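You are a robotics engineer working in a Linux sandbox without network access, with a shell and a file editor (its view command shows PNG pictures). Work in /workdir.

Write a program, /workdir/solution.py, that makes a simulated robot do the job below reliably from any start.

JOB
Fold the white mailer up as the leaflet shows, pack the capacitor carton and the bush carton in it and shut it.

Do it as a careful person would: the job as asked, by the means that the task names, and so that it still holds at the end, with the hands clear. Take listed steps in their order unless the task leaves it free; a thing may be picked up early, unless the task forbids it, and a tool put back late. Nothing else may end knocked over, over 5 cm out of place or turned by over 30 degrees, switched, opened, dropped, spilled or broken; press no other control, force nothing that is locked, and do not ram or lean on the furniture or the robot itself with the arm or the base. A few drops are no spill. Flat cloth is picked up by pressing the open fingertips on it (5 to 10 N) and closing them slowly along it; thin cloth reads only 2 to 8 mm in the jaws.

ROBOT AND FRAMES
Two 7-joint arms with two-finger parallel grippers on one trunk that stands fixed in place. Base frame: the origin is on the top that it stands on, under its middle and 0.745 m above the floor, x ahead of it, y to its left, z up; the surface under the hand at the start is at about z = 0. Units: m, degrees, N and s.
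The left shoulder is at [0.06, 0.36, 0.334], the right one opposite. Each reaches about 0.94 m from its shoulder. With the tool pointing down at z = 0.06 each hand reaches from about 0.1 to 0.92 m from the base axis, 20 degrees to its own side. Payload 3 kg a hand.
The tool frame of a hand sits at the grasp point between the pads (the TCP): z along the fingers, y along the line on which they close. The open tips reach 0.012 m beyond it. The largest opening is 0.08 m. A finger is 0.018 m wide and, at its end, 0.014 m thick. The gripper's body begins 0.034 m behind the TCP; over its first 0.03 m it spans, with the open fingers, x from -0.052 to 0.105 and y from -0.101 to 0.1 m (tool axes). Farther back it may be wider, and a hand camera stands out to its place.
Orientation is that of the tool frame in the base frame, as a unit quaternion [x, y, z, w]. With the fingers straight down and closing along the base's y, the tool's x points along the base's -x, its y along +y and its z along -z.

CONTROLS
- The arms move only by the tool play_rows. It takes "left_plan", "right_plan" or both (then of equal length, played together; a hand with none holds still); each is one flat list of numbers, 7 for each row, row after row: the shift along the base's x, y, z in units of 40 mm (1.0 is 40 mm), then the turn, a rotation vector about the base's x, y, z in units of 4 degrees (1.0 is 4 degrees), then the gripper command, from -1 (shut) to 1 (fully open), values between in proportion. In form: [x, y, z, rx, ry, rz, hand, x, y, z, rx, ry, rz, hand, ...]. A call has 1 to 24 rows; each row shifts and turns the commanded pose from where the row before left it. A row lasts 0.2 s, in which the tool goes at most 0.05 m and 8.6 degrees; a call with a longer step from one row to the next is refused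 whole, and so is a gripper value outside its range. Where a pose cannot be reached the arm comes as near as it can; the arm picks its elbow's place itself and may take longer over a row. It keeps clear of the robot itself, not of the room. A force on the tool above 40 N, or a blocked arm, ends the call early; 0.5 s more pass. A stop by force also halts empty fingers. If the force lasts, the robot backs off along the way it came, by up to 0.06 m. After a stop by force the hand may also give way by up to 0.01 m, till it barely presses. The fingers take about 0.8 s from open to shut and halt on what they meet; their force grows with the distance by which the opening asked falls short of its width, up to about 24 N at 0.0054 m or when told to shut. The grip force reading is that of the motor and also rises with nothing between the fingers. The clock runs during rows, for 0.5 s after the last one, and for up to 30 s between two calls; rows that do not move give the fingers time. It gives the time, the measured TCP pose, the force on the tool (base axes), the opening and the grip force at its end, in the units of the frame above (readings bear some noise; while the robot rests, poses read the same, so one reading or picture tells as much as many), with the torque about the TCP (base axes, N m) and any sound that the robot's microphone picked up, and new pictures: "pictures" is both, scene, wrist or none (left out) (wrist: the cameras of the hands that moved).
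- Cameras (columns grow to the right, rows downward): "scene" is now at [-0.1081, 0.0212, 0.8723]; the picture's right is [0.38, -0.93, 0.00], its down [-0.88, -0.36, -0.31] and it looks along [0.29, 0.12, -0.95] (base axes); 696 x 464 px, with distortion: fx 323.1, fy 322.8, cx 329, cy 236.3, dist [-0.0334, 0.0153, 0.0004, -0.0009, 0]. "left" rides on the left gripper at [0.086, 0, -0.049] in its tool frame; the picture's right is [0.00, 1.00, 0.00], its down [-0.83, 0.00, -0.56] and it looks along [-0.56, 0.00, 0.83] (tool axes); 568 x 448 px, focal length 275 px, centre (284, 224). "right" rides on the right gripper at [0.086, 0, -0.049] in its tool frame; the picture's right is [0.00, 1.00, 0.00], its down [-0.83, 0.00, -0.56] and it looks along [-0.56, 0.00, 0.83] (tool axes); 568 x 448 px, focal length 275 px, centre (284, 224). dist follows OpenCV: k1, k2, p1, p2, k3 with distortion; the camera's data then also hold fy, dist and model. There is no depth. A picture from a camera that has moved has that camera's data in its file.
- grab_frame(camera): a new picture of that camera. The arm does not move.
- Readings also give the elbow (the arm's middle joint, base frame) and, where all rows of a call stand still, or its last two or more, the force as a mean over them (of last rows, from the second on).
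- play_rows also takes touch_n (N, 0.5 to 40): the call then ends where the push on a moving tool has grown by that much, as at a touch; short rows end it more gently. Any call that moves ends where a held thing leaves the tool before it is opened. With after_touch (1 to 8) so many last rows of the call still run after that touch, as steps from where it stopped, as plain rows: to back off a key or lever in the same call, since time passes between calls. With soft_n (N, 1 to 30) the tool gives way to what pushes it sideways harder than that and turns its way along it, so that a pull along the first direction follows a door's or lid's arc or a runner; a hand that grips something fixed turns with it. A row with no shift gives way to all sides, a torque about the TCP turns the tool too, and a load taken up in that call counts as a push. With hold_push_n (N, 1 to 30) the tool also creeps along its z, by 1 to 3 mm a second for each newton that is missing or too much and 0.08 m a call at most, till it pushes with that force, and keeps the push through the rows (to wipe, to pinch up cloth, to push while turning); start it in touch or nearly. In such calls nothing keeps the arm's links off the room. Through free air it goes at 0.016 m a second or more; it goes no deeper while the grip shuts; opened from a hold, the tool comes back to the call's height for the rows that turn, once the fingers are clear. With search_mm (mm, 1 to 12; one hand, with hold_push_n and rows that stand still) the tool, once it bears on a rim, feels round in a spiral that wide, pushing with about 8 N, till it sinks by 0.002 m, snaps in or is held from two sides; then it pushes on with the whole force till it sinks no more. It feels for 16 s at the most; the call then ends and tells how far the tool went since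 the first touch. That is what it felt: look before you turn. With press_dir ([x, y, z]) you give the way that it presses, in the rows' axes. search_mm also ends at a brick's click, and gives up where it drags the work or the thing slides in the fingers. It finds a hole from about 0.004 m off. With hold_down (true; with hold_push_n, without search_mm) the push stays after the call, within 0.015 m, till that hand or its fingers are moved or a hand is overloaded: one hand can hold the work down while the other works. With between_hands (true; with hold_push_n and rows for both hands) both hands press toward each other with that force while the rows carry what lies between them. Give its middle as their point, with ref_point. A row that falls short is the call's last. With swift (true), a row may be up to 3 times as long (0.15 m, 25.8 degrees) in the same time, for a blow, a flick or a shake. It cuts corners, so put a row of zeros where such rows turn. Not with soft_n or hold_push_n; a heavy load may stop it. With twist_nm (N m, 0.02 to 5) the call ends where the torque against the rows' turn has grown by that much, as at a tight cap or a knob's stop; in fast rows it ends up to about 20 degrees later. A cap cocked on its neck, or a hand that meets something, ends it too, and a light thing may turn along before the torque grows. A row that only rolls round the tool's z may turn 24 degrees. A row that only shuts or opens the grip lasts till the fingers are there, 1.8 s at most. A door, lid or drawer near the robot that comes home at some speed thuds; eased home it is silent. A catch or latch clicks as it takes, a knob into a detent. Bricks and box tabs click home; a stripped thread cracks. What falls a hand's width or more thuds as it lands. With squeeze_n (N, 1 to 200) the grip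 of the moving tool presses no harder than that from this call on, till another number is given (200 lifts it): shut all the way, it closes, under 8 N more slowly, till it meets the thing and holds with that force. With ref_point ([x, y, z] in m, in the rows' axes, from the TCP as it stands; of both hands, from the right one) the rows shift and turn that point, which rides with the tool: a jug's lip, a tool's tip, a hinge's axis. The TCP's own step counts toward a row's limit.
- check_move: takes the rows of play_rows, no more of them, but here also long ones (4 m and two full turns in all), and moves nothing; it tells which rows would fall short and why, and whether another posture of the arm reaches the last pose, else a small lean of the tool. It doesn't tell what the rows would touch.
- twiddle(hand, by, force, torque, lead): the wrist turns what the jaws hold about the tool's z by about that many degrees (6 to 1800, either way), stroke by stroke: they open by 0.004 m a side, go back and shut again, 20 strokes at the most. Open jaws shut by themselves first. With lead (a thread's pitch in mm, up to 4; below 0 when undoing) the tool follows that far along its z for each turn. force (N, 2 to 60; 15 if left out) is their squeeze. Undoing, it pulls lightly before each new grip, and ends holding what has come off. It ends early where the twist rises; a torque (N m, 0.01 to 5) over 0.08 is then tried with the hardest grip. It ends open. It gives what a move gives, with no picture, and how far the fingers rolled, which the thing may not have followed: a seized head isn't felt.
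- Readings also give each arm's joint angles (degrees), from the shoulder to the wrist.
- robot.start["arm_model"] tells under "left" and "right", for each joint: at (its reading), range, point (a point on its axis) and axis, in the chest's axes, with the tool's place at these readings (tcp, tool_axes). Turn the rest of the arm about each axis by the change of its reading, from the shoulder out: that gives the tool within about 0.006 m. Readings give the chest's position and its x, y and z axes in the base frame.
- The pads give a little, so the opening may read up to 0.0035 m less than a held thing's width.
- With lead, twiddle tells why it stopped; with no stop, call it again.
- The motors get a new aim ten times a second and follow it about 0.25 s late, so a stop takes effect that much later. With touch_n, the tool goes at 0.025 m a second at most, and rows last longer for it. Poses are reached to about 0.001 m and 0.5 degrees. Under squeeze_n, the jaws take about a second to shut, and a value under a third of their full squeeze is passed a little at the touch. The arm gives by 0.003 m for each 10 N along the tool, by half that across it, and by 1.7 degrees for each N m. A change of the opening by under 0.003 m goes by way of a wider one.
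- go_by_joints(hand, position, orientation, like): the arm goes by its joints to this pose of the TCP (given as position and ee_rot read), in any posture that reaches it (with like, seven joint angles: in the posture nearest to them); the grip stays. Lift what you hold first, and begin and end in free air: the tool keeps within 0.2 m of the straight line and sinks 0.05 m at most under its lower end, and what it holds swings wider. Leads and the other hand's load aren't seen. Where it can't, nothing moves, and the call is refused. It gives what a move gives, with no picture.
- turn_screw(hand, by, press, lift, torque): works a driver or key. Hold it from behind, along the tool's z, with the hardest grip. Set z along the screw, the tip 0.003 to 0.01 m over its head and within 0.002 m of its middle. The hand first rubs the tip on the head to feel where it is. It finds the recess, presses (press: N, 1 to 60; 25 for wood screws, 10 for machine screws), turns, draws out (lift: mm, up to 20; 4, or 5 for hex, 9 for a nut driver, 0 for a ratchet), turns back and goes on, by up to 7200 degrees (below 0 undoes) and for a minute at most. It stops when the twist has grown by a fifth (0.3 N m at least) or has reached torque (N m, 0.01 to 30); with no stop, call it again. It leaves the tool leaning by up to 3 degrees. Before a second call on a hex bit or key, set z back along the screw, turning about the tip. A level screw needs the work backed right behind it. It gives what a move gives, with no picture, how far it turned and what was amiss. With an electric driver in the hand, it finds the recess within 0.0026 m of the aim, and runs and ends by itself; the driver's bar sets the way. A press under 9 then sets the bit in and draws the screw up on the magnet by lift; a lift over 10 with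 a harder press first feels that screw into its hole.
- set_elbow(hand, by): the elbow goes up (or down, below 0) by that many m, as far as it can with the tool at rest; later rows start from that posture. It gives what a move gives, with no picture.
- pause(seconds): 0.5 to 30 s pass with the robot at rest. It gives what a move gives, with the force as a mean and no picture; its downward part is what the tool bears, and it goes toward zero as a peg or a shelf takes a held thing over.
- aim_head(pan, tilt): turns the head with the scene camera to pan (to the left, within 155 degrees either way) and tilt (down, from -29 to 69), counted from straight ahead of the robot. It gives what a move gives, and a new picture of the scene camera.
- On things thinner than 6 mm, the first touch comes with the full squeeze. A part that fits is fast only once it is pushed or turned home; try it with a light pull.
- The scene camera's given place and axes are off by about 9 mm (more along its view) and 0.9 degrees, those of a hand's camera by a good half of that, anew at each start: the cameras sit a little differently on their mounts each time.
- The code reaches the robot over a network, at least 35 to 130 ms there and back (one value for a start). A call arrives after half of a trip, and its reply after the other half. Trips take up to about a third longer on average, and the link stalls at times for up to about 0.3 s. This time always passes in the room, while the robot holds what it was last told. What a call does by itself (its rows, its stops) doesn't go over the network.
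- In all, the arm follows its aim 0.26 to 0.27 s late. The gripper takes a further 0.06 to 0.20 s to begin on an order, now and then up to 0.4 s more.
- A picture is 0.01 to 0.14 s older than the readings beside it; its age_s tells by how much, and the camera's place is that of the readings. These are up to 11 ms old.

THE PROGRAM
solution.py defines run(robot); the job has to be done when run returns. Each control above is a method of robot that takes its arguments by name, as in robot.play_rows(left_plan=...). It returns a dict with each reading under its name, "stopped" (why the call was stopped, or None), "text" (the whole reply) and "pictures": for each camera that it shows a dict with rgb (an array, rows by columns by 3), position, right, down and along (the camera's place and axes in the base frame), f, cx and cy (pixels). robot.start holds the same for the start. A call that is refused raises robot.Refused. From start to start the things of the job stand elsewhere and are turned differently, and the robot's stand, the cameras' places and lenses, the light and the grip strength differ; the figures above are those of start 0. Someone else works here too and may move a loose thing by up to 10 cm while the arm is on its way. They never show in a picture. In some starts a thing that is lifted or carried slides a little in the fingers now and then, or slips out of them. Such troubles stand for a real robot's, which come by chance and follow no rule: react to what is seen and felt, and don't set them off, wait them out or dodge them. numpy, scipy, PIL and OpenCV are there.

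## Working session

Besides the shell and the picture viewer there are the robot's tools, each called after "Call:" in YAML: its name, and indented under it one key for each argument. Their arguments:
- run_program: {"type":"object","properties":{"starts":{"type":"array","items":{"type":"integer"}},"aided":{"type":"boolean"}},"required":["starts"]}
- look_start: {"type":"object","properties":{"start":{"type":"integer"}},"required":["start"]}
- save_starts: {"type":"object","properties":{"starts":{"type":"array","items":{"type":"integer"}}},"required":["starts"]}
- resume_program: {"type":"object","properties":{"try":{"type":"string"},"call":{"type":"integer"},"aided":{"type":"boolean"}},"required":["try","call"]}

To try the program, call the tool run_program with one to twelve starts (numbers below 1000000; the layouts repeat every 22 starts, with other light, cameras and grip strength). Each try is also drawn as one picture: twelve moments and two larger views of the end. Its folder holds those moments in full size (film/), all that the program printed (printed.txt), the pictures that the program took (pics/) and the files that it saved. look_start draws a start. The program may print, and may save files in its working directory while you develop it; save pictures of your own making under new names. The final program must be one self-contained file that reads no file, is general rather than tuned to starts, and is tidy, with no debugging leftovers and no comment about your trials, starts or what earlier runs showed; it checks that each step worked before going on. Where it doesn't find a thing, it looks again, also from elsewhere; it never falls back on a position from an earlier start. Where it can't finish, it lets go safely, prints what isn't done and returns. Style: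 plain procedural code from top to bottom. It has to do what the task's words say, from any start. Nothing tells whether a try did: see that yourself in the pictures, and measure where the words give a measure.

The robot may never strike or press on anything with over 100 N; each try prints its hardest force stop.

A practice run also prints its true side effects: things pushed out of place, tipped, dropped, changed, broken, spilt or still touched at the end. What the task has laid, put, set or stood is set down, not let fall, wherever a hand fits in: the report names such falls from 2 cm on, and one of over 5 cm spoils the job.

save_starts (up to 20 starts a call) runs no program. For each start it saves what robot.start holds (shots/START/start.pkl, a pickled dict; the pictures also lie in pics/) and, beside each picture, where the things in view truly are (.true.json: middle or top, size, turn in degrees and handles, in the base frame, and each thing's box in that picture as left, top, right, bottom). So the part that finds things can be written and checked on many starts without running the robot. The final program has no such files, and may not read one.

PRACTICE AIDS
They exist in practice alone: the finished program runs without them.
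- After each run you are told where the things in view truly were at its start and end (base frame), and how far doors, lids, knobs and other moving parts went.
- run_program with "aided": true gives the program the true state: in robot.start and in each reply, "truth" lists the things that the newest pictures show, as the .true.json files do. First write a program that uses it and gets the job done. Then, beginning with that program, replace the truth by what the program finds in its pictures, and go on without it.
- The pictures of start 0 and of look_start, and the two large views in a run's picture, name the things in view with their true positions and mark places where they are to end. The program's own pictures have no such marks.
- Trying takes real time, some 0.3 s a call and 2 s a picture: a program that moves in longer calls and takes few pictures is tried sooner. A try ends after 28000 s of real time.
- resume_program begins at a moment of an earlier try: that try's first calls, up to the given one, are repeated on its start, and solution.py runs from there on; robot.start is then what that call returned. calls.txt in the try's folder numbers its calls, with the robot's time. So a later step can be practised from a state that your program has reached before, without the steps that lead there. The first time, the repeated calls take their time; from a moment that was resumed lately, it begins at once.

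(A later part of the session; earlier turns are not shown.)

```bash
cd /workdir; cat dev/lib1.py; cat b.sh l.sh q.sh k.sh; cat /tmp/pk.py
```

```text
import numpy as np, json, pickle, time
from scipy.spatial.transform import Rotation as Rot
np.set_printoptions(precision=1, suppress=True, linewidth=220)
S = {}
AM = {'left': {'at': [2.14, -30.61, -0.38, 147.1, -0.21, 63.51, 1.91], 'range': [[-164.0, 164.0], [-99.0, 99.0], [-164.0, 164.0], [6.0, 174.0], [-164.0, 164.0], [-33.0, 179.0], [-209.0, 119.0]], 'point': [[0.06, 0.36, 0.0], [0.06, 0.36, 0.0], [-0.1008, 0.366, 0.272], [-0.0298, 0.3639, 0.314], [0.3505, 0.3515, 0.2165], [0.3505, 0.3515, 0.2165], [0.4384, 0.3486, 0.1095]], 'axis': [[0.0, 0.0, -1.0], [0.0373, 0.9993, 0.0], [0.5088, -0.019, -0.8607], [0.0316, 0.9995, -0.0033], [-0.8945, 0.0298, 0.4462], [0.0333, 0.9994, 0.0], [0.0001, 0.0, 1.0]], 'slides': [False, False, False, False, False, False, False], 'tcp': [0.4384, 0.3486, 0.0095], 'tool_axes': [[-1.0, 0.0001, 0.0001], [0.0001, 1.0, 0.0], [-0.0001, 0.0, -1.0]]}, 'right': {'at': [34.18, 1.69, 4.97, 120.91, -0.18, 57.41, 39.24], 'range': [[-164.0, 164.0], [-99.0, 99.0], [-164.0, 164.0], [6.0, 174.0], [-164.0, 164.0], [-33.0, 179.0], [-209.0, 119.0]], 'point': [[0.06, -0.36, 0.0], [0.06, -0.36, 0.0], [0.0677, -0.3548, 0.3159], [0.1316, -0.3027, 0.3135], [0.4168, -0.0701, 0.1762], [0.4168, -0.0701, 0.1762], [0.4849, -0.0144, 0.0692]], 'axis': [[0.0, 0.0, 1.0], [-0.5618, 0.8273, 0.0], [0.0243, 0.0165, 0.9996], [-0.6314, 0.7755, 0.0025], [0.6525, 0.533, -0.5386], [-0.6326, 0.7745, 0.0], [0.0001, 0.0, -1.0]], 'slides': [False, False, False, False, False, False, False], 'tcp': [0.4849, -0.0144, -0.0308], 'tool_axes': [[-1.0, -0.0001, -0.0001], [-0.0001, 1.0, 0.0], [0.0001, 0.0, -1.0]]}}
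HANDS = ('left', 'right')
SIDE = {'left': 1, 'right': -1}
TIP = 12.3
class Stop(Exception): pass
def run(robot):
    begin(robot)
    try: main()
    except Stop: pass
def sind(a): return np.sin(np.radians(a))
def cosd(a): return np.cos(np.radians(a))
def wrap(a): return (a+180) % 360-180
def Rz(a): return Rot.from_euler('z', a, degrees=True).as_matrix()
def axes(q): return Rot.from_rotvec([-q[5], q[4], 0], degrees=True).as_matrix()@Rz(q[3])@np.diag([1., -1, -1])
def tcp(q): return (np.asarray(q[:3])-axes(q)[:, 2]*TIP)/1000
def measured(h, near=None):
    r = S['r']; R = Rot.from_quat(r[h+'_ee_rot']).as_matrix(); up = -R[:, 2]
    lean = up[:2]/max(np.hypot(*up[:2]), 1e-9)*np.degrees(np.arctan2(np.hypot(*up[:2]), up[2]))
    x = Rot.from_rotvec([lean[1], -lean[0], 0], degrees=True).apply(R[:, 0])
    near = S['c'][h][3] if near is None else near
    return np.r_[np.array(r[h+'_position'])*1000+R[:, 2]*TIP, near+wrap(np.degrees(np.arctan2(x[1], x[0]))-near), lean, r[h+'_width']*1000]
def begin(robot):
    S['robot'] = robot; S['T'] = {}; S['swing'] = {h: 0 for h in HANDS}; S['model'] = robot.start.get('arm_model', AM)
    note(robot.start); S['r'] = robot.pause(seconds=0.5); note(S['r']); S['c'] = {}
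    for h in HANDS:
        j = S['r'][h+'_joint angles']
        S['c'][h] = measured(h, SIDE[h]*(180-j[0]-j[2]+j[4]+j[6]))
        if S['r'][h+'_finger_force'] > 4: S['c'][h][6] = 0
    locate()
def note(r):
    S['seen'] = set()
    for t in r.get('truth', []):
        n = t['name'].replace('white mailer ', ''); o = S['T'].get(n, t); S['T'][n] = t; S['seen'].add(n)
        if 'now' not in t and 'centre' in t and n != 'white mailer' and np.linalg.norm(np.subtract(o['centre'], t['centre'])) > .003: print('   MOVED', n, o['centre'], t['centre'])
def locate():
    t = S['T']['white mailer']; S['box'] = np.array([t['centre'][0]*1000, t['centre'][1]*1000, wrap(t['yaw']-90)]); return S['box']
NAMES = [('F', 'front wall'), ('B', 'back wall'), ('lid', 'lid'), ('tuck', 'tuck flap'), ('|+ fe', 'right front ear'), ('be', 'right back ear'), ('o', 'right outer wall'), ('t', 'right wall top'), ('i', 'right inner wall'), ('w', 'right lid wing'),
         ('|- fe', 'left front ear'), ('be', 'left back ear'), ('o', 'left outer wall'), ('t', 'left wall top'), ('i', 'left inner wall'), ('w', 'left lid wing')]
def angles():
    T = S['T']; m = T['white mailer']; out = []
    for a, n in NAMES:
        if n in S['seen'] and abs(T[n]['now']) > 0.6: out.append(f"{a}={T[n]['now']:.0f}")
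        elif a[0] == '|': out.append(a[:2])
    return ' '.join(out)+f" @{np.array(m['centre'])*1000} {wrap(m['yaw']-90):.0f} tilt {m.get('tilt')}"+('' if 'white mailer' in S['seen'] else '?')
def B(x, y, z, az, lx=0, ly=0, gap=0, by=(0, 0, 0)):
    """hand pose in the base frame that puts the tool point `by` (from the fingertip centre, tool axes) at a box point"""
    bx, by_, yaw = S['box']; R = Rz(yaw)
    q = np.r_[R@[x, y, z]+[bx, by_, 0], az+yaw, (R@[lx, ly, 0])[:2], gap]
    q[:3] -= axes(q)@by
    return q
def inbox(q):
    bx, by, yaw = S['box']; R = Rz(-yaw)
    return np.r_[R@(q[:3]-[bx, by, 0]), q[3]-yaw, (R@[q[4], q[5], 0])[:2], q[6]]
def rows(h, way, step=30, turn=7):
    q = S['c'][h]; out = []
    for w in way:
        w = np.asarray(w, float)
        ang = np.hypot(w[3]-q[3], np.hypot(*(w-q)[4:6]))
        n = int(max(1, np.ceil(np.linalg.norm(tcp(w)-tcp(q))*1000/step-1e-6), np.ceil(ang/turn)))
        out += [q+(w-q)*k/n for k in range(1, n+1)]; q = w
    return out
def play0(paths, rest=0, **kw):
    n = max(len(v) for v in paths.values())+rest
    paths = {h: list(v)+[v[-1]]*(n-len(v)) for h, v in paths.items()}
    size = int(np.ceil(n/np.ceil(n/24)))
    for i in range(0, n, size):
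        plans = {}
        for h, v in paths.items():
            flat = []
            for q in v[i:i+size]:
                q0 = S['c'][h]
                flat += [*((tcp(q)-tcp(q0))/0.04), *(Rot.from_matrix(axes(q)@axes(q0).T).as_rotvec(degrees=True)/4), np.clip(q[6]/40-1, -1, 1)]
                S['c'][h] = np.array(q)
            plans[h+'_plan'] = [float(x) for x in flat]
        S['r'] = S['robot'].play_rows(**plans, **kw); note(S['r'])
        open('texts.txt','a').write(S['r']['text']+'\n====\n')
        odd = [l for l in S['r']['text'].split('\n') if any(w in l for w in ('short', 'sound', 'leant', 'click', 'heard', 'stopped'))]
        odd = [l[:200] for l in odd if 'as much as was asked' not in l]
        if odd: print('   !!', odd)
        if S['r']['stopped'] or 'out of reach' in S['r']['text']:
            if 'out of reach' in S['r']['text'] or 'blocked' in S['r']['text']:
                for h in paths: show(h, f"ABORT at {measured(h)}", True)
                raise Stop
            for h in paths: S['c'][h][:6] = measured(h)[:6]
            return False
    for h in paths:
        e = measured(h)[:3]-S['c'][h][:3]
        if np.linalg.norm(e) > 5+np.linalg.norm(force(h))/1.5: print('   resync', h, e); S['c'][h][:3] += e
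    return True
def go(h, *way, step=30, turn=7, rest=0, **kw): return play({h: rows(h, way, step, turn)}, rest, **kw)
def up(q, z):
    q = np.array(q); q[2] = z; return q
def alter(h, **kw):
    q = S['c'][h].copy()
    for k, v in kw.items(): q[['x', 'y', 'z', 'az', 'lx', 'ly', 'gap'].index(k)] = v
    return q
def joints(h, q, like=None):
    kw = {} if like is None else {'like': [float(v) for v in like]}
    S['r'] = S['robot'].go_by_joints(hand=h, position=[float(v) for v in tcp(q)], orientation=[float(v) for v in Rot.from_matrix(axes(q)).as_quat()], **kw); note(S['r'])
    S['c'][h][:6] = q[:6]
    if S['r']['stopped']: print('   !!', S['r']['stopped']); S['c'][h][:6] = measured(h)[:6]; show(h, 'ABORT', True); raise Stop
def grab(h):
    r = S['robot'].grab_frame(camera=h); note(r); return r
def force(h): return Rz(-S['box'][2])@np.array(S['r'].get(h+'_mean force', S['r'][h+'_ft_force']))
def show(h, tag='', J=False):
    m = measured(h)
    print(tag, h[0], inbox(m)[:3], 'e', (inbox(m)-inbox(S['c'][h]))[:3], 'F', force(h), f'w{m[6]:.0f}', angles(), *(['J', np.round(S['r'][h+'_joint angles']).astype(int)] if J else []))
def chain(h, j):
    m = S['model'][h]; A = np.array(m['axis']); P = np.array(m['point']); R = np.eye(3); t = np.array(S['r']['chest position'], float)
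    for i, Q in enumerate(Rot.from_rotvec(A*np.subtract(j, m['at'])[:, None], degrees=True).as_matrix()):
        p = P[i].copy(); P[i] = R@p+t; A[i] = R@A[i]; R = R@Q; t = P[i]-R@p
    return R@m['tcp']+t, R@np.array(m['tool_axes']).T, P, A
def forward(h, j): return chain(h, j)[:2]
def jacobian(p, P, A): return np.vstack([np.cross(A, p-P).T, .3*A.T])
def solve(h, q, j):
    j = np.array(j, float)
    for k in range(30):
        p, R, P, A = chain(h, j); e = np.r_[tcp(q)-p, .3*Rot.from_matrix(axes(q)@R.T).as_rotvec()]
        if np.linalg.norm(e) < 2e-4: break
        d = np.degrees(np.linalg.lstsq(jacobian(p, P, A), e, rcond=1e-3)[0]); j += d*min(1, 12/np.abs(d).max())
    return j
def strain(h, j): return np.array([j[4]-S['swing'][h], .5*j[2], 2*max(abs(j[2])-60, 0), 12*max(j[3]-172, 0), 4*max(-29-j[5], 0)])
def eased(h, q, j, steps=4):
    j = np.array(j, float)
    for k in range(steps):
        p, R, P, A = chain(h, j); e = np.degrees(np.r_[tcp(q)-p, .3*Rot.from_matrix(axes(q)@R.T).as_rotvec()]); s = strain(h, j)
        G = np.array([strain(h, j+u)-s for u in np.eye(7)]).T
        d = np.linalg.lstsq(np.vstack([1000*jacobian(p, P, A), G, .5*np.eye(7)]), np.r_[1000*e, -s, np.zeros(7)], rcond=None)[0]; j += d*min(1, 12/np.abs(d).max())
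    return solve(h, q, j)
def hop(h, q, to):
    j = np.array(S['r'][h+'_joint angles']); q0 = S['c'][h].copy(); n = int(np.abs(to-j).max()/30)+1
    try:
        for t in np.arange(1, n+1)/n: joints(h, q0+(q-q0)*t, solve(h, q0+(q-q0)*t, j+(to-j)*t))
    except S['robot'].Refused as e: print('   hop refused', str(e)[:100]); play0({h: rows(h, [q])})
def canon(h, q):
    s = SIDE[h]; swing = S['swing'][h]; j1 = -s*np.degrees(np.arctan2(q[1]-360*s, q[0]-60)); E = np.eye(7)
    j = np.array([j1, 10, 0, 140, swing, 30, s*q[3]-180+j1-swing])
    for k in range(40):
        p, R, P, A = chain(h, j); A[:3] = np.eye(3); P[:3] = P[1]
        e = np.degrees(np.r_[tcp(q)-p, .3*Rot.from_matrix(axes(q)@R.T).as_rotvec()])
        w = np.array([1, 2.5, 12*(j[3] > 172), 6*(j[5] < -29)])
        G = np.array([E[4], A[3, 1]*E[0]-A[3, 0]*E[1], E[3], E[5]])*w[:, None]
        miss = np.array([swing-j[4], -np.degrees(A[3, 2]), 172-j[3], -29-j[5]])*w
        d = np.linalg.lstsq(np.vstack([3000*jacobian(p, P, A), G, .7*E]), np.r_[3000*e, miss, np.zeros(7)], rcond=None)[0]; d *= min(1, 12/np.abs(d).max())
        a, b, c = (Rot.from_rotvec(d[:3], degrees=True)*Rot.from_euler('ZYZ', j[:3]*[-s, 1, -s], degrees=True)).as_euler('ZYZ', degrees=True)*[-s, 1, -s]
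        j = np.r_[(a, b, c) if abs(c) < 90 else (wrap(a+180), -b, wrap(c+180)), j[3:]+d[3:]]
        if np.abs(d).max() < .1: break
    return j
def settle(h, swing=None):
    if swing is not None: S['swing'][h] = swing
    q = S['c'][h].copy(); hop(h, q, canon(h, q))
def glide(h, *way, swing=None):
    if swing is not None: S['swing'][h] = swing
    for q in way:
        q = np.array(q, float)
        if abs(q[6]-S['c'][h][6]) > 1: go(h, alter(h, gap=q[6]))
        hop(h, q, canon(h, q))
def play(paths, rest=0, guard=None, **kw):
    guard = S.get('guard', False) if guard is None else guard
    n = max(len(v) for v in paths.values()); paths = {h: list(v)+[v[-1]]*(n-len(v)) for h, v in paths.items()}
    free = {h: S['r'][h+'_joint angles'] for h in paths}; best = dict(free)
    for i in range(n if guard else 0):
        free = {h: solve(h, v[i], free[h]) for h, v in paths.items()}; best = {h: eased(h, v[i], best[h]) for h, v in paths.items()}
        bad = [h for h in paths if np.linalg.norm(strain(h, free[h])) > max(35, 18+np.linalg.norm(strain(h, best[h])))]
        if bad:
            if i and not play0({h: v[:i] for h, v in paths.items()}, **kw): return False
            for h in bad:
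                if len(paths) == 1: hop(h, paths[h][i], best[h])
                else: settle(h)
            if i == 0 and len(paths) > 1: return play0({h: v[:1] for h, v in paths.items()}, **kw) and (n == 1 or play({h: v[1:] for h, v in paths.items()}, rest, **kw))
            return play({h: v[min(i+(len(paths) == 1), n-1):] for h, v in paths.items()}, rest, i < n-1, **kw)
    return play0(paths, rest, **kw)
def posture(h, j, az):
    p, R = forward(h, j)
    S['r'] = S['robot'].go_by_joints(hand=h, position=[float(v) for v in p], orientation=[float(v) for v in Rot.from_matrix(R).as_quat()], like=[float(v) for v in j]); note(S['r'])
    if S['r']['stopped']: print('   !!', S['r']['stopped'])
    S['c'][h][:6] = measured(h, az)[:6]
def fly(h, q, swing=None):
    if swing is not None: S['swing'][h] = swing
    q = np.array(q, float); joints(h, q, canon(h, q))
def can(h, *way):
    q0 = S['c'][h]; flat = []
    for q in way:
        q = np.array(q, float)
        flat += [*((tcp(q)-tcp(q0))/0.04), *(Rot.from_matrix(axes(q)@axes(q0).T).as_rotvec(degrees=True)/4), np.clip(q[6]/40-1, -1, 1)]; q0 = q
    t = S['robot'].check_move(**{h+'_plan': [float(v) for v in flat]})['text']; S['why'] = t
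    return 'short by' not in t
def limit(f, good, bad, n=6):
    for k in range(n):
        m = (good+bad)/2
        if f(m): good = m
        else: bad = m
    return round(good)
#!/bin/bash
cat dev/lib1.py dev/s1.py dev/s2.py dev/t1.py dev/t2.py dev/t3.py dev/t4.py > solution.py; cat >> solution.py
#!/bin/bash
( cat dev/lib1.py dev/s1.py dev/s2.py dev/t1.py dev/t2.py dev/t3.py dev/t4.py; cat <<'F'
import sys; sys.path.insert(0,'/workdir/dev'); from sim import Sim
def show(h,tag='',J=False): print(tag,'F',force(h),f"w{measured(h)[6]:.0f}",angles(),*([np.round(S['r'][h+'_joint angles']).astype(int).tolist()] if J else []),'::',S['robot'].contacts())
def draw(*a,**k): S['robot'].draw(*a,**k)
F
cat; echo "if S['robot'].views: S['robot'].write()" ) > /tmp/loc.py; cd /tmp; python3 loc.py
#!/bin/bash
/workdir/l.sh | sed 's/ @.*tilt [0-9]*//; s/ F \[[^]]*\]//; s/ [a-z]*=-\?[12] / /g; s/ [a-z]*=-\?[12] / /g; s/, / /g'
#!/bin/bash
( echo "Sim.kin=True; angles=lambda:''"; cat ) | /workdir/q.sh | sed 's/:: *//; s/  */ /g' | cut -c1-130
pk={'front wall':158,'back wall':158}; pk.update({k+n:170.5 for k in ('left ','right ') for n in ('front ear','back ear','outer wall','wall top','inner wall')})
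def boxed(at,**more):
    r=Sim(at,{**pk,**{k.replace('_',' '):v for k,v in more.items()}})
    for i,j in enumerate(r.J):
        if any(w in j.name for w in ('outer','top','inner')): r.m.dof_frictionloss[j.dofadr[0]]=50; r.m.dof_armature[j.dofadr[0]]=1
    begin(r)
import builtins
def print(*a): builtins.print(__import__('re').sub(r'fe=\S+ be=\S+ o=\S+ t=\S+ i=\S+','',' '.join(map(str,a))))
```

```bash
cd /workdir; cat dev/t4.py; echo ------; cat dev/sim.py
```

```text
NAMES=[n for n in NAMES if n[0] in ('F','B','lid','tuck','w')]
def wing(s,hold=3):
    H,h=HW(s); P=lambda x,y,az,lx,ly,gap,z=118:M(s,x,y,z,az,lx,ly,gap,by=(0,-gap/2,0)); Q=lambda x,y,az,lx,ly,gap,z=112:M(s,x,y,z,az,lx,ly,gap,by=(0,gap/2,0))
    glide(h,P(-84,118,85,14,0,80,150),P(-88,118,85,14,0,80),swing=0); show(h,'behind',True)
    go(h,P(-52,116,88,16,3,80),P(-36,108,75,22,4,80),P(-26,96,55,24,6,60),P(-22,84,35,25,7,44),step=10,rest=1); show(h,'90',True)
    go(h,P(-22,105,30,28,0,50),P(10,118,10,32,0,50,130),P(10,135,0,32,0,0,130),Q(-46,140,0,32,0,0)); show(h,'again',True)
    go(h,Q(-44,118,0,33,3,0),Q(-30,90,0,35,5,10),Q(-32,70,0,35,5,40),step=10,rest=1); show(h,'120',True)
    go(h,Q(-42,54,0,35,5,70),Q(-52,48,0,35,5,80),step=6,rest=1); show(h,'160',True)
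    S['robot'].pause(seconds=hold)
    go(h,Q(-38,54,0,35,5,70),Q(-15,72,0,35,5,70),Q(5,85,0,30,5,70),step=10,rest=1); show(h,'rest',True)
def lidpt(lid,tk,d=50.5,off=0,Bw=88):
    a=Bw-90+lid; b=a+tk
    return np.array([-52.5-59*cosd(Bw)+101*sind(a)+d*sind(b)-off*cosd(b),1.5+59*sind(Bw)+101*cosd(a)+d*cosd(b)+off*sind(b)])
def tuck(s=1,y=35,top=105):
    H,h=HW(s); R=lambda p,lean,dx=0,dz=0:M(s,p[0]+dx,y,p[1]+dz,90,lean,0,80,by=(0,-42,-46)); F=lambda p,lean,dx=0,dz=0:M(s,p[0]+dx,y,p[1]+dz,90,lean,0,80,by=(0,42,-46))
    p=lidpt(0,0,Bw=83)
    glide(h,R(p,25,-25,60),swing=0); go(h,R(p,25,-15,8)); show(h,'over',True); draw('over',((90,0),))
    go(h,R(lidpt(8,3,Bw=90),25,-1.5,3),step=8,rest=1); show(h,'fwd',True)
    go(h,*[R(lidpt(8-k/5,k,Bw=90),25+k/4,-1.5,-3) for k in (5,15,25,35)],step=3,rest=1); show(h,35,True); draw('35',((90,0),))
    go(h,R(lidpt(0,25),28,-10,12),F(lidpt(0,15),0,10,12)); show(h,'off',True)
    go(h,*[F(lidpt(0,k),np.interp(k,[70,110],[0,24]),1,0) for k in np.linspace(25,top,12)],step=6,rest=1); show(h,top,True); draw('top',((90,0),))
    go(h,F(lidpt(0,70),0,8,5),F(lidpt(0,45),0,12,55)); show(h,'rest',True)
def shut(h='left',y=0,tk=97):
    s=SIDE[h]; C=lambda x,z,lean=0:M(s,x,y,z,90,lean,0,0,by=(0,-14,0))
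    glide(h,C(30,175),swing=0); go(h,C(30,150),C(50,120),C(85,100),step=10); show(h,'palm',True); draw('palm',((90,0),))
    for x,z in ((85,88),(70,82),(56,78),(50,72),(48,66),(48,63)): go(h,C(x,z),step=4,rest=1); show(h,(x,z))
    draw('in',((90,0),))
    go(h,C(66,63),step=5); show(h,'out'); go(h,C(72,50),C(72,16),step=4,rest=1); show(h,'home',True); go(h,C(75,80)); show(h,'end'); draw('end',((90,0),))
def sgrip(s,gap=0,z=22): return M(s,38,-85,z,0,0,0,gap)
def side(s):
    H,h=HW(s); glide(H,sgrip(s,36,85)+[15,0,0,0,0,0,0],swing=0); go(H,sgrip(s,36,66),sgrip(s,36),step=15); go(H,sgrip(s),rest=3); show(H,'side',True)
def unside(s):
    H,h=HW(s); go(H,sgrip(s,36),rest=2); go(H,sgrip(s,36,66),sgrip(s,36,85)+[15,0,0,0,0,0,0],step=15)
def enter(s):
    H,h=HW(s); G=lambda y,r,g=36:M(s,52.5+r*cosd(86),-y,1.5+r*sind(86),-90,4,-5,g)
    glide(H,G(135,68),swing=-30); go(H,G(64,68),step=10,rest=1); show(H,'swept',True); go(H,G(64,24),step=10); go(H,fgrip(s),rest=3); show(H,'took',True)
def leave(s):
    H,h=HW(s); go(H,fgrip(s,30),rest=1); go(H,fgrip(s,30,r=70))
def shut(h='left',y=0):
    s=SIDE[h]; A=lambda a,lean,dz=0:M(s,*np.insert(lidpt(a,0,0)+[0,2+dz],1,y),90,lean,0,80,by=(0,-10,-46))
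    R=lambda x,z,gap,lean=6:M(s,x,y,z,90,lean,0,gap,by=(0,-gap/2,0))
    glide(h,A(-4,-8,85),swing=0); go(h,A(-4,-8,35)); go(h,A(0,-10,15),A(8,-10),step=6,rest=1); show(h,8,True)
    go(h,A(15,-8),A(25,-4),step=8,rest=1); show(h,25); draw('25',((90,0),)); go(h,A(35,3),A(45,8),step=8,rest=1); show(h,45)
    go(h,R(-5,97,80),R(11,100,80),R(11,100,62),step=8,rest=1); show(h,60); draw('60',((90,0),))
    for x,z in ((2,94),(-6,89),(-13,84),(-13,78),(-14,73)): go(h,R(x,z,62),step=4,rest=1); show(h,(x,z))
    draw('in',((90,0),))
    go(h,R(-14,73,80,3),R(-5,74,80,3),R(20,80,80,3),step=5); show(h,'out'); go(h,R(25,61,80,4),step=3,rest=1); show(h,'home',True); go(h,R(25,100,80)); show(h,'end'); draw('end',((90,0),))
def fgrip(s,gap=0,a=87,r=24,out=None): return M(s,52.5+r*cosd(a),S.get('gy',-72),1.5+r*sind(a),-90,90-a,-(S.get('out',5) if out is None else out),gap)
def wing(s,hold=3):
    H,h=HW(s); P=lambda x,y,az,lx,ly,gap,z=118:M(s,x,y,z,az,lx,ly,gap,by=(0,-gap/2,0)); Q=lambda x,y,az,lx,ly,gap,z=112:M(s,x,y,z,az,lx,ly,gap,by=(0,gap/2,0))
    glide(h,P(-84,118,85,14,0,80,150),P(-88,118,85,14,0,80),swing=0); show(h,'behind',True)
    go(h,P(-52,116,88,16,3,80),P(-36,108,82,20,5,80),P(-26,96,72,22,8,60),P(-22,85,62,22,10,50),step=10,rest=1); show(h,'90',True)
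    go(h,P(-22,108,55,26,4,50),P(10,125,25,32,0,50,130),P(5,138,0,32,0,0,130),Q(-46,140,0,32,0,0)); show(h,'again',True)
    go(h,Q(-44,118,0,33,3,0),Q(-30,90,-5,33,8,30),Q(-32,70,-5,33,12,60),step=10,rest=1); show(h,'120',True)
    go(h,Q(-42,54,-5,33,14,80),Q(-52,48,-5,33,14,80),step=6,rest=1); show(h,'160',True)
    S['robot'].pause(seconds=hold)
    go(h,Q(-38,56,-5,33,14,80),Q(-20,80,-5,33,10,80),Q(-5,100,0,30,5,80),step=10,rest=1); show(h,'rest',True)
------
"""local stand-in: blank + two floating hands"""
import re, numpy as np, mujoco, cv2, pickle, kin
from scipy.spatial.transform import Rotation as Rot
from scipy.spatial import ConvexHull
def prism(p,z0=-1.5,z1=1.5): return [(x,y,z) for x,y in p for z in (z0,z1)]
def rect(x0,x1,y0,y1): return [(x0,y0),(x1,y0),(x1,y1),(x0,y1)]
PAN=[('white mailer',None,None,None,0,[rect(-52.5,52.5,-79,79)]+[rect(a,b,79*s,83*s) for s in (1,-1) for a,b in ((-52.5,-38.2),(-16.7,16.7),(38.2,52.5))]+[rect(-52.5,52.5,83*s,88*s) for s in (1,-1)]),
 ('front wall','white mailer',(52.5,0),(0,-1),170,[rect(52.5,111,-85,85)]),('back wall','white mailer',(-52.5,0),(0,1),170,[rect(-111.5,-52.5,-85,85)]),
 ('lid','back wall',(-111.5,0),(0,1),154,[rect(-212.5,-111.5,-77,77)]),
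 ('tuck flap','lid',(-212.5,0),(0,1),144,[[(x,y*s) for s in (1,-1) for x,y in ((-212.5,72),(-241,72),(-252,69),(-260,61),(-263,50))]])]
for s,n in ((1,'right'),(-1,'left')):
    for f,m in ((1,'front'),(-1,'back')):
        PAN.append((f'{n} {m} ear',m+' wall',(0,85*s),(s,0),53,[[(v*f,u*s) for u,v in ((85,55.5),(129,55.5),(132.5,59),(132.5,93),(108,107.5),(85,109))]]))
    PAN+=[(n+' outer wall','white mailer',(0,88*s),(s,0),107,[rect(-53.6,53.6,88*s,147.5*s)]),(n+' wall top',n+' outer wall',(0,147.5*s),(s,0),100,[rect(-50,50,147.5*s,154*s)]),
      (n+' inner wall',n+' wall top',(0,154*s),(s,0),99,[[(49.5,154*s),(47,209.5*s),(-47,209.5*s),(-49.5,154*s)],rect(18.5,36.5,209.5*s,212*s),rect(-36.5,-18.5,209.5*s,212*s)]),
      (n+' lid wing','lid',(0,77*s),(s,0),90,[[(-v,u*s) for u,v in ((77,113.5),(90,117.5),(105,129),(115,141),(125.5,156),(125.5,187),(77,204))]])]
def blk(x0,x1,y0,y1,h0,h1): return prism(rect(x0,x1,y0,y1),-h0,-h1)
cam=[tuple(np.array([86,0,-61.3])+a*np.array([-.83,0,-.56])+[0,b,0]+c*np.array([-.56,0,.83])) for a in (-21,21) for b in (-21,21) for c in (-20,4)]
HAND={'body':blk(-20,20,-100,100,46,47)+blk(-30,30,-100,100,85,112),'block':blk(-52,-30,-17,17,56,98),'cam':cam,'arm':blk(20,95,-15,15,85,108),'wrist':prism([(44*np.cos(a),44*np.sin(a)) for a in np.arange(12)*np.pi/6],-112,-260)}
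FING=lambda s:{'tip':blk(-9,9,0,14*s,0,18),'fin':blk(-8.5,8.5,2*s,13.5*s,17,18)+blk(-10,10,2*s,24*s,32,50)}
def build():
    A=[];M={}
    def g(n,v,ex=''):
        M[n]=V=np.array(v,float)
        if len(V)==8 and all(len(set(V[:,i]))==2 for i in range(3)): return f'<geom name="{n}" type="box" pos="{" ".join(map(str,V.mean(0)/1000))}" size="{" ".join(map(str,np.ptp(V,axis=0)/2000))}" {ex}/>'
        A.append(f'<mesh name="{n}" vertex="{" ".join(f"{c/1000:.5f}" for p in v for c in p)}"/>'); return f'<geom name="{n}" type="mesh" mesh="{n}" {ex}/>'
    def body(P):
        n,par,pos,ax,L,ps=P
        j='<freejoint/>' if par is None else f'<joint name="{n}" pos="{pos[0]/1000} {pos[1]/1000} 0" axis="{ax[0]} {ax[1]} 0" damping="{L*2e-5}" armature="2e-5" frictionloss="{L*0.85e-3*0.1}" solimpfriction="0.999 0.9999 0.001"/>'
        return f'<body name="{n}">{j}'+''.join(g(f'{n}#{i}',prism(p),'density="180" conaffinity="3"') for i,p in enumerate(ps))+''.join(body(Q) for Q in PAN if Q[1]==n)+'</body>'
    W=body(PAN[0]);E=''
    for h in ('left','right'):
        W+=f'<body name="{h}" gravcomp="1" pos="1 0 1"><freejoint name="{h}"/><inertial pos="0 0 0" mass="1" diaginertia=".01 .01 .01"/>'+''.join(g(f'{h[0].upper()}.{k}',v) for k,v in HAND.items())
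        for s in '+-': W+=f'<body name="{h}{s}" gravcomp="1"><joint name="{h}{s}" type="slide" axis="0 {s}1 0" range="0 .04" damping="300"/><inertial pos="0 0 0" mass=".1" diaginertia=".0001 .0001 .0001"/>'+''.join(g(f'{h[0].upper()}.{k}{s}',v) for k,v in FING(int(s+'1')).items())+'</body>'
        W+=f'</body><body name="{h}5" mocap="true" pos="1 1 2"><geom name="{h[0].upper()}.bulge" size=".052" contype="2" conaffinity="0"/>'
        W+='</body>'; E+=f'<joint joint1="{h}+" joint2="{h}-"/>'
    x=f'<mujoco><compiler angle="radian"/><option timestep="0.002" integrator="implicitfast" cone="elliptic" impratio="50" noslip_iterations="4"><flag multiccd="enable"/></option><default><geom friction="0.35" solref="0.006 1" solimp="0.97 0.995 0.001"/></default><asset>{"".join(A)}</asset><worldbody><geom name="table" friction="0.7" type="plane" size="2 2 .1"/><geom name="post" type="cylinder" size=".022 .2" pos="0 0 .25"/>{W}</worldbody><equality>{E}</equality></mujoco>'
    return mujoco.MjModel.from_xml_string(x),M
BOXES={'pole':[((365,150,-99),(900,190,530)),((415,100,-99),(900,140,530)),((415,200,-99),(900,240,530)),((-900,-590,-99),(-65,-550,530))],'shelf':[((440,400,-99),(900,900,900))],'post':[((-22,-22,0),(22,22,900))],'shirt':[((230,190,0),(400,400,60))]}
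def spheres(h,j):
    p,R,P,A=kin.fk(h,np.radians(j)); P=P*1000; sg=1 if h=='right' else -1; e=P[4]+A[4]*384*np.sign((P[3]-P[4])@A[4]); L=lambda a,b,r,n=6:[np.r_[a+(b-a)*t,r] for t in np.linspace(0,1,n)]
    tip=p*1000+R[:,2]*12.3; side=A[5]*sg
    out=L(P[1],P[2],60)+L(P[3]-55*A[3],P[3]+55*A[3],56,3)+L(e,(e+P[4])/2,58)+L((e+P[4])/2+70*side,P[4]+95*side,30)+L(P[4],P[4]+80*side,52,3)+L(tip-R[:,2]*125,tip-R[:,2]*240,44,4)
    return np.array(out+[np.r_[tip+R@v,0] for k in ('body','block','cam') for v in HAND[k]]+[np.r_[tip,9]])
def clear(h,j):
    X=spheres(h,j); C,r=X[:,:3],X[:,3]; o={k:min((np.linalg.norm(C-np.clip(C,a,b),axis=1)-r).min() for a,b in v) for k,v in BOXES.items()}
    m=(C[:,2]-r<265)&(C[:,1]-r<90); edge=np.interp(C[:,1],[-400,-320,-272,-115,0,20,90],[335,342,354,383,360,375,375])
    o['leaf']=min(((edge+.577*C[:,2]-C[:,0])*.866-r)[m],default=99); return o
class Sim:
    class Refused(Exception): pass
    hide='tip./(front$|floor|.outer|.inner|.wing)|ear/.(outer|walltop|inner)'
    def __init__(s,box=(240,0,0),peaks={},hands=None):
        s.m,s.M=build(); s.d=d=mujoco.MjData(s.m); s.c={}; s.con={}; s.views=[]; s.sq={'left':24,'right':24}; s.j={'left':[0,0,0,130,0,50,-90],'right':[0,0,0,130,0,50,0]}; s.warn={}
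        d.qpos[:3]=box[0]/1000,box[1]/1000,.0015; d.qpos[3:7]=np.roll(Rot.from_euler('z',box[2],degrees=True).as_quat(),1)
        s.J=[s.m.joint(P[0]) for P in PAN[1:]]; s.qa=np.array([j.qposadr[0] for j in s.J]); s.ji=np.array([j.id for j in s.J]); s.My=np.array([P[4]*0.78e-3 for P in PAN[1:]])
        s.peak=np.radians([peaks.get(P[0],10) for P in PAN[1:]]); s.crease(); d.qpos[s.qa]=s.m.qpos_spring[s.qa]
        for h,y in (('left',.3),('right',-.38)): s.put(h,np.array([.48,y,.34]),Rot.from_euler('z',90 if y>0 else -180,degrees=True).as_matrix()@np.diag([1.,-1,-1]),.08)
        s.start=s.reply(); s.warn={}
    def save(s,f): pickle.dump((s.d.qpos,s.peak,s.c,s.j),open(f'/tmp/{f}.pk','wb'))
    def load(s,f): s.d.qpos[:],s.peak,s.c,s.j=pickle.load(open(f'/tmp/{f}.pk','rb')); s.crease(); mujoco.mj_forward(s.m,s.d); s.start=s.reply(); return s
    def arm(s,h,p,R):
        s.j[h],e,P=kin.ik(h,p,R,s.j[h]); j=s.j[h]; W=lambda k,v:s.warn.__setitem__(k,max(v,s.warn.get(k,0))); t=h[0].upper()
        if e>1e-3: W(t+'-SHORT',e*1000)
        if j[3]>172.5: W(t+'j4',j[3])
        if j[5]<-27: W(t+'j6-',-j[5])
        if abs(j[4])>75: W(t+'j5',abs(j[4]))
        for k,v in clear(h,j).items():
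            if v<12: s.warn[t+k]=min(v,s.warn.get(t+k,99))
        s.d.mocap_pos[int(h=='right')]=P[4]+kin.fk(h,np.radians(j))[3][5]*(.08 if h=='right' else -.08)
    def gaps(s):
        G={t:[s.m.geom(f'{t}.{k}').id for k in ('body','block','cam','wrist','bulge','fin+','fin-')] for t in 'LR'}
        d,a,b=min((mujoco.mj_geomDistance(s.m,s.d,a,b,.04,None),a,b) for a in G['L'] for b in G['R'])
        if 0!=d<min(.03,s.warn.get('gap',(1,))[0]): s.warn['gap']=(d,s.m.geom(a).name+s.m.geom(b).name)
    def put(s,h,p,R,g):
        s.arm(h,p,R)
        s.c[h]=[p,R,g]; s.d.joint(h).qpos[:]=np.r_[p+R[:,2]*.0123,np.roll(Rot.from_matrix(R).as_quat(),1)]
        for k in '+-': s.d.joint(h+k).qpos=g/2
        mujoco.mj_forward(s.m,s.d)
    def crease(s):
        s.peak=np.maximum(s.peak,s.d.qpos[s.qa]); rest=0.56*(s.peak-0.1745); s.m.qpos_spring[s.qa]=rest; s.m.jnt_stiffness[s.ji]=s.My/(s.peak-rest)
    kin=False
    def run(s,to,n=100):
        if s.kin:
            for h in to: s.put(h,*to[h])
            return s.gaps()
        d=s.d; m=s.m; a={h:list(v) for h,v in s.c.items()}; s.c.update(to); H=[]; e=np.zeros(3); f6=np.zeros(6)
        m0=d.mocap_pos.copy()
        for h in to: s.arm(h,*to[h][:2])
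        m1=d.mocap_pos.copy(); s.gaps()
        for h in a:
            t=np.arange(1,n+1)[:,None]/n; R=Rot.from_rotvec(t*Rot.from_matrix(s.c[h][1]@a[h][1].T).as_rotvec())*Rot.from_matrix(a[h][1])
            H.append((m.joint(h).qposadr[0],m.joint(h).dofadr[0],a[h][0]+t*(s.c[h][0]-a[h][0])+R.apply([0,0,.0123]),np.ascontiguousarray(np.roll(R.as_quat(),1,1)),a[h][2]+t[:,0]*(s.c[h][2]-a[h][2]),s.sq[h]))
        for k in range(n):
            for q,v,P,Q,G,sq in H:
                d.qfrc_applied[v:v+3]=2700*(P[k]-d.qpos[q:q+3])-100*d.qvel[v:v+3]; mujoco.mju_subQuat(e,Q[k],d.qpos[q+3:q+7]); d.qfrc_applied[v+3:v+6]=34*e-1.1*d.qvel[v+3:v+6]
                d.qfrc_applied[v+6:v+8]=.75*min(max(4400*(G[k]-(G[k]<1e-4)*.005-d.qpos[q+7]-d.qpos[q+8]),-sq),24)
            d.mocap_pos[:]=m0+(m1-m0)*(k+1)/n; mujoco.mj_step(m,d)
            if k%5==0:
                s.crease()
                for i in range(d.ncon):
                    n1,n2=sorted(m.geom(g).name.split('#')[0] for g in d.contact[i].geom)
                    if n1[1]=='.' or 'table' not in (n1,n2):
                        mujoco.mj_contactForce(m,d,i,f6); s.con[n1,n2]=max(s.con.get((n1,n2),0),f6[0])
    def reply(s):
        d=s.d; r={'text':'','stopped':None,'chest position':[0,0,.334]}
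        for h in s.c:
            b=d.body(h); R=b.xmat.reshape(3,3); p=b.xpos-R[:,2]*.0123; az=np.degrees(np.arctan2(R[1,0],R[0,0])); sg=1 if h=='left' else -1; az=(sg*az+110)%360-110
            r.update({h+'_position':p,h+'_ee_rot':Rot.from_matrix(R).as_quat(),h+'_width':float(d.joint(h+'+').qpos[0]+d.joint(h+'-').qpos[0]),h+'_ft_force':2700*(p-s.c[h][0]),h+'_joint angles':s.j[h],h+'_finger_force':20*(s.c[h][2]<1e-4)})
        R=d.body('white mailer').xmat.reshape(3,3)
        r['truth']=[{'name':'white mailer','centre':d.qpos[:3].copy(),'yaw':90+np.degrees(np.arctan2(R[1,0],R[0,0])),'tilt':round(np.degrees(np.arccos(min(R[2,2],1))))}]+[{'name':j.name,'now':np.degrees(d.qpos[j.qposadr[0]])} for j in s.J]
        return r
    def play_rows(s,left_plan=None,right_plan=None,squeeze_n=None,**kw):
        pl={h:np.reshape(v,(-1,7)) for h,v in (('left',left_plan),('right',right_plan)) if v}
        if squeeze_n:
            for h in pl: s.sq[h]=min(squeeze_n,24)
        for i in range(len(next(iter(pl.values())))):
            s.run({h:[s.c[h][0]+v[i,:3]*.04,Rot.from_rotvec(v[i,3:6]*4,degrees=True).as_matrix()@s.c[h][1],(v[i,6]+1)*.04] for h,v in pl.items()})
        s.run({},200); return s.reply()
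    def go_by_joints(s,hand,position,orientation,like=None): 
        s.j[hand]=like or s.j[hand]; p,R=np.array(position),Rot.from_quat(orientation).as_matrix()
        if np.linalg.norm(p-s.c[hand][0])<.04: s.run({hand:[p,R,s.c[hand][2]]}); s.warn['~'+hand[0]]=s.warn.get('~'+hand[0],0)+1
        else: s.put(hand,p,R,s.c[hand][2])
        return s.reply()
    def pause(s,seconds): s.run({},100); return s.reply()
    def grab_frame(s,camera): return s.reply()
    def contacts(s):
        ab=lambda n:n if n[1]=='.' else n.replace('right ','+').replace('left ','-').replace(' wall','').replace('white mailer','floor').replace('lid wing','wing').replace(' ','')
        o=' '.join(f'{ab(a)}/{ab(b)}:{f:.1f}' for (a,b),f in sorted(s.con.items()) if f>.15 and (a[:2]!=b[:2] or a[1]!='.') and not re.search(s.hide,ab(a)+'/'+ab(b))); s.con={}; o+=''.join(f' !{k}'+(f'{v[0]*1000:.0f}{v[1]}' if k=='gap' else f':{v:.0f}') for k,v in s.warn.items()); s.warn={}; return o
    def draw(s,tag='',views=((0,8),(90,8),(35,35)),size=320,sc=1.0,at=(0,0,60)):
        out=[]; c=s.d.qpos[:3]*1000+at
        for az,el in views:
            V=Rot.from_euler('zy',[-az,el],degrees=True).as_matrix(); im=np.full((size,size,3),255,np.uint8); zb=np.full((size,size),-1e9); yy,xx=np.mgrid[:size,:size]
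            for n,v in s.M.items():
                b=s.d.body(s.m.geom(n).bodyid[0]); p=(v@b.xmat.reshape(3,3).T+b.xpos*1000-c)@V.T*sc; p=np.c_[size/2+p[:,1],size/2-p[:,2],p[:,0]]; H=ConvexHull(p)
                col=np.array((255,150,90) if n[:2]=='L.' else (110,110,255) if n[:2]=='R.' else (90,220,120) if 'ear' in n else (60,220,240) if 'wing' in n or 'tuck' in n else (240,170,240) if 'inner' in n else (220,220,220))
                for t,e in zip(H.simplices,H.equations):
                    if e[2]<1e-3: continue
                    mk=np.zeros((size,size),np.uint8); cv2.fillConvexPoly(mk,np.round(p[t,:2]).astype(np.int32),1); z=np.clip(-(e[0]*xx+e[1]*yy+e[3])/e[2],p[t,2].min(),p[t,2].max()); mk=(mk>0)&(z>zb); zb[mk]=z[mk]; im[mk]=col*(.62+.38*(e[:3]@[.4,-.7,.59]))
            cv2.putText(im,f'{tag} az{az}',(3,12),0,.4,(0,0,0)); out.append(im)
        s.views.append(np.vstack(out))
    def write(s,f='/tmp/v.png'): n=min(len(v) for v in s.views); cv2.imwrite(f,np.hstack([v[:n] for v in s.views[-5:]]))
```

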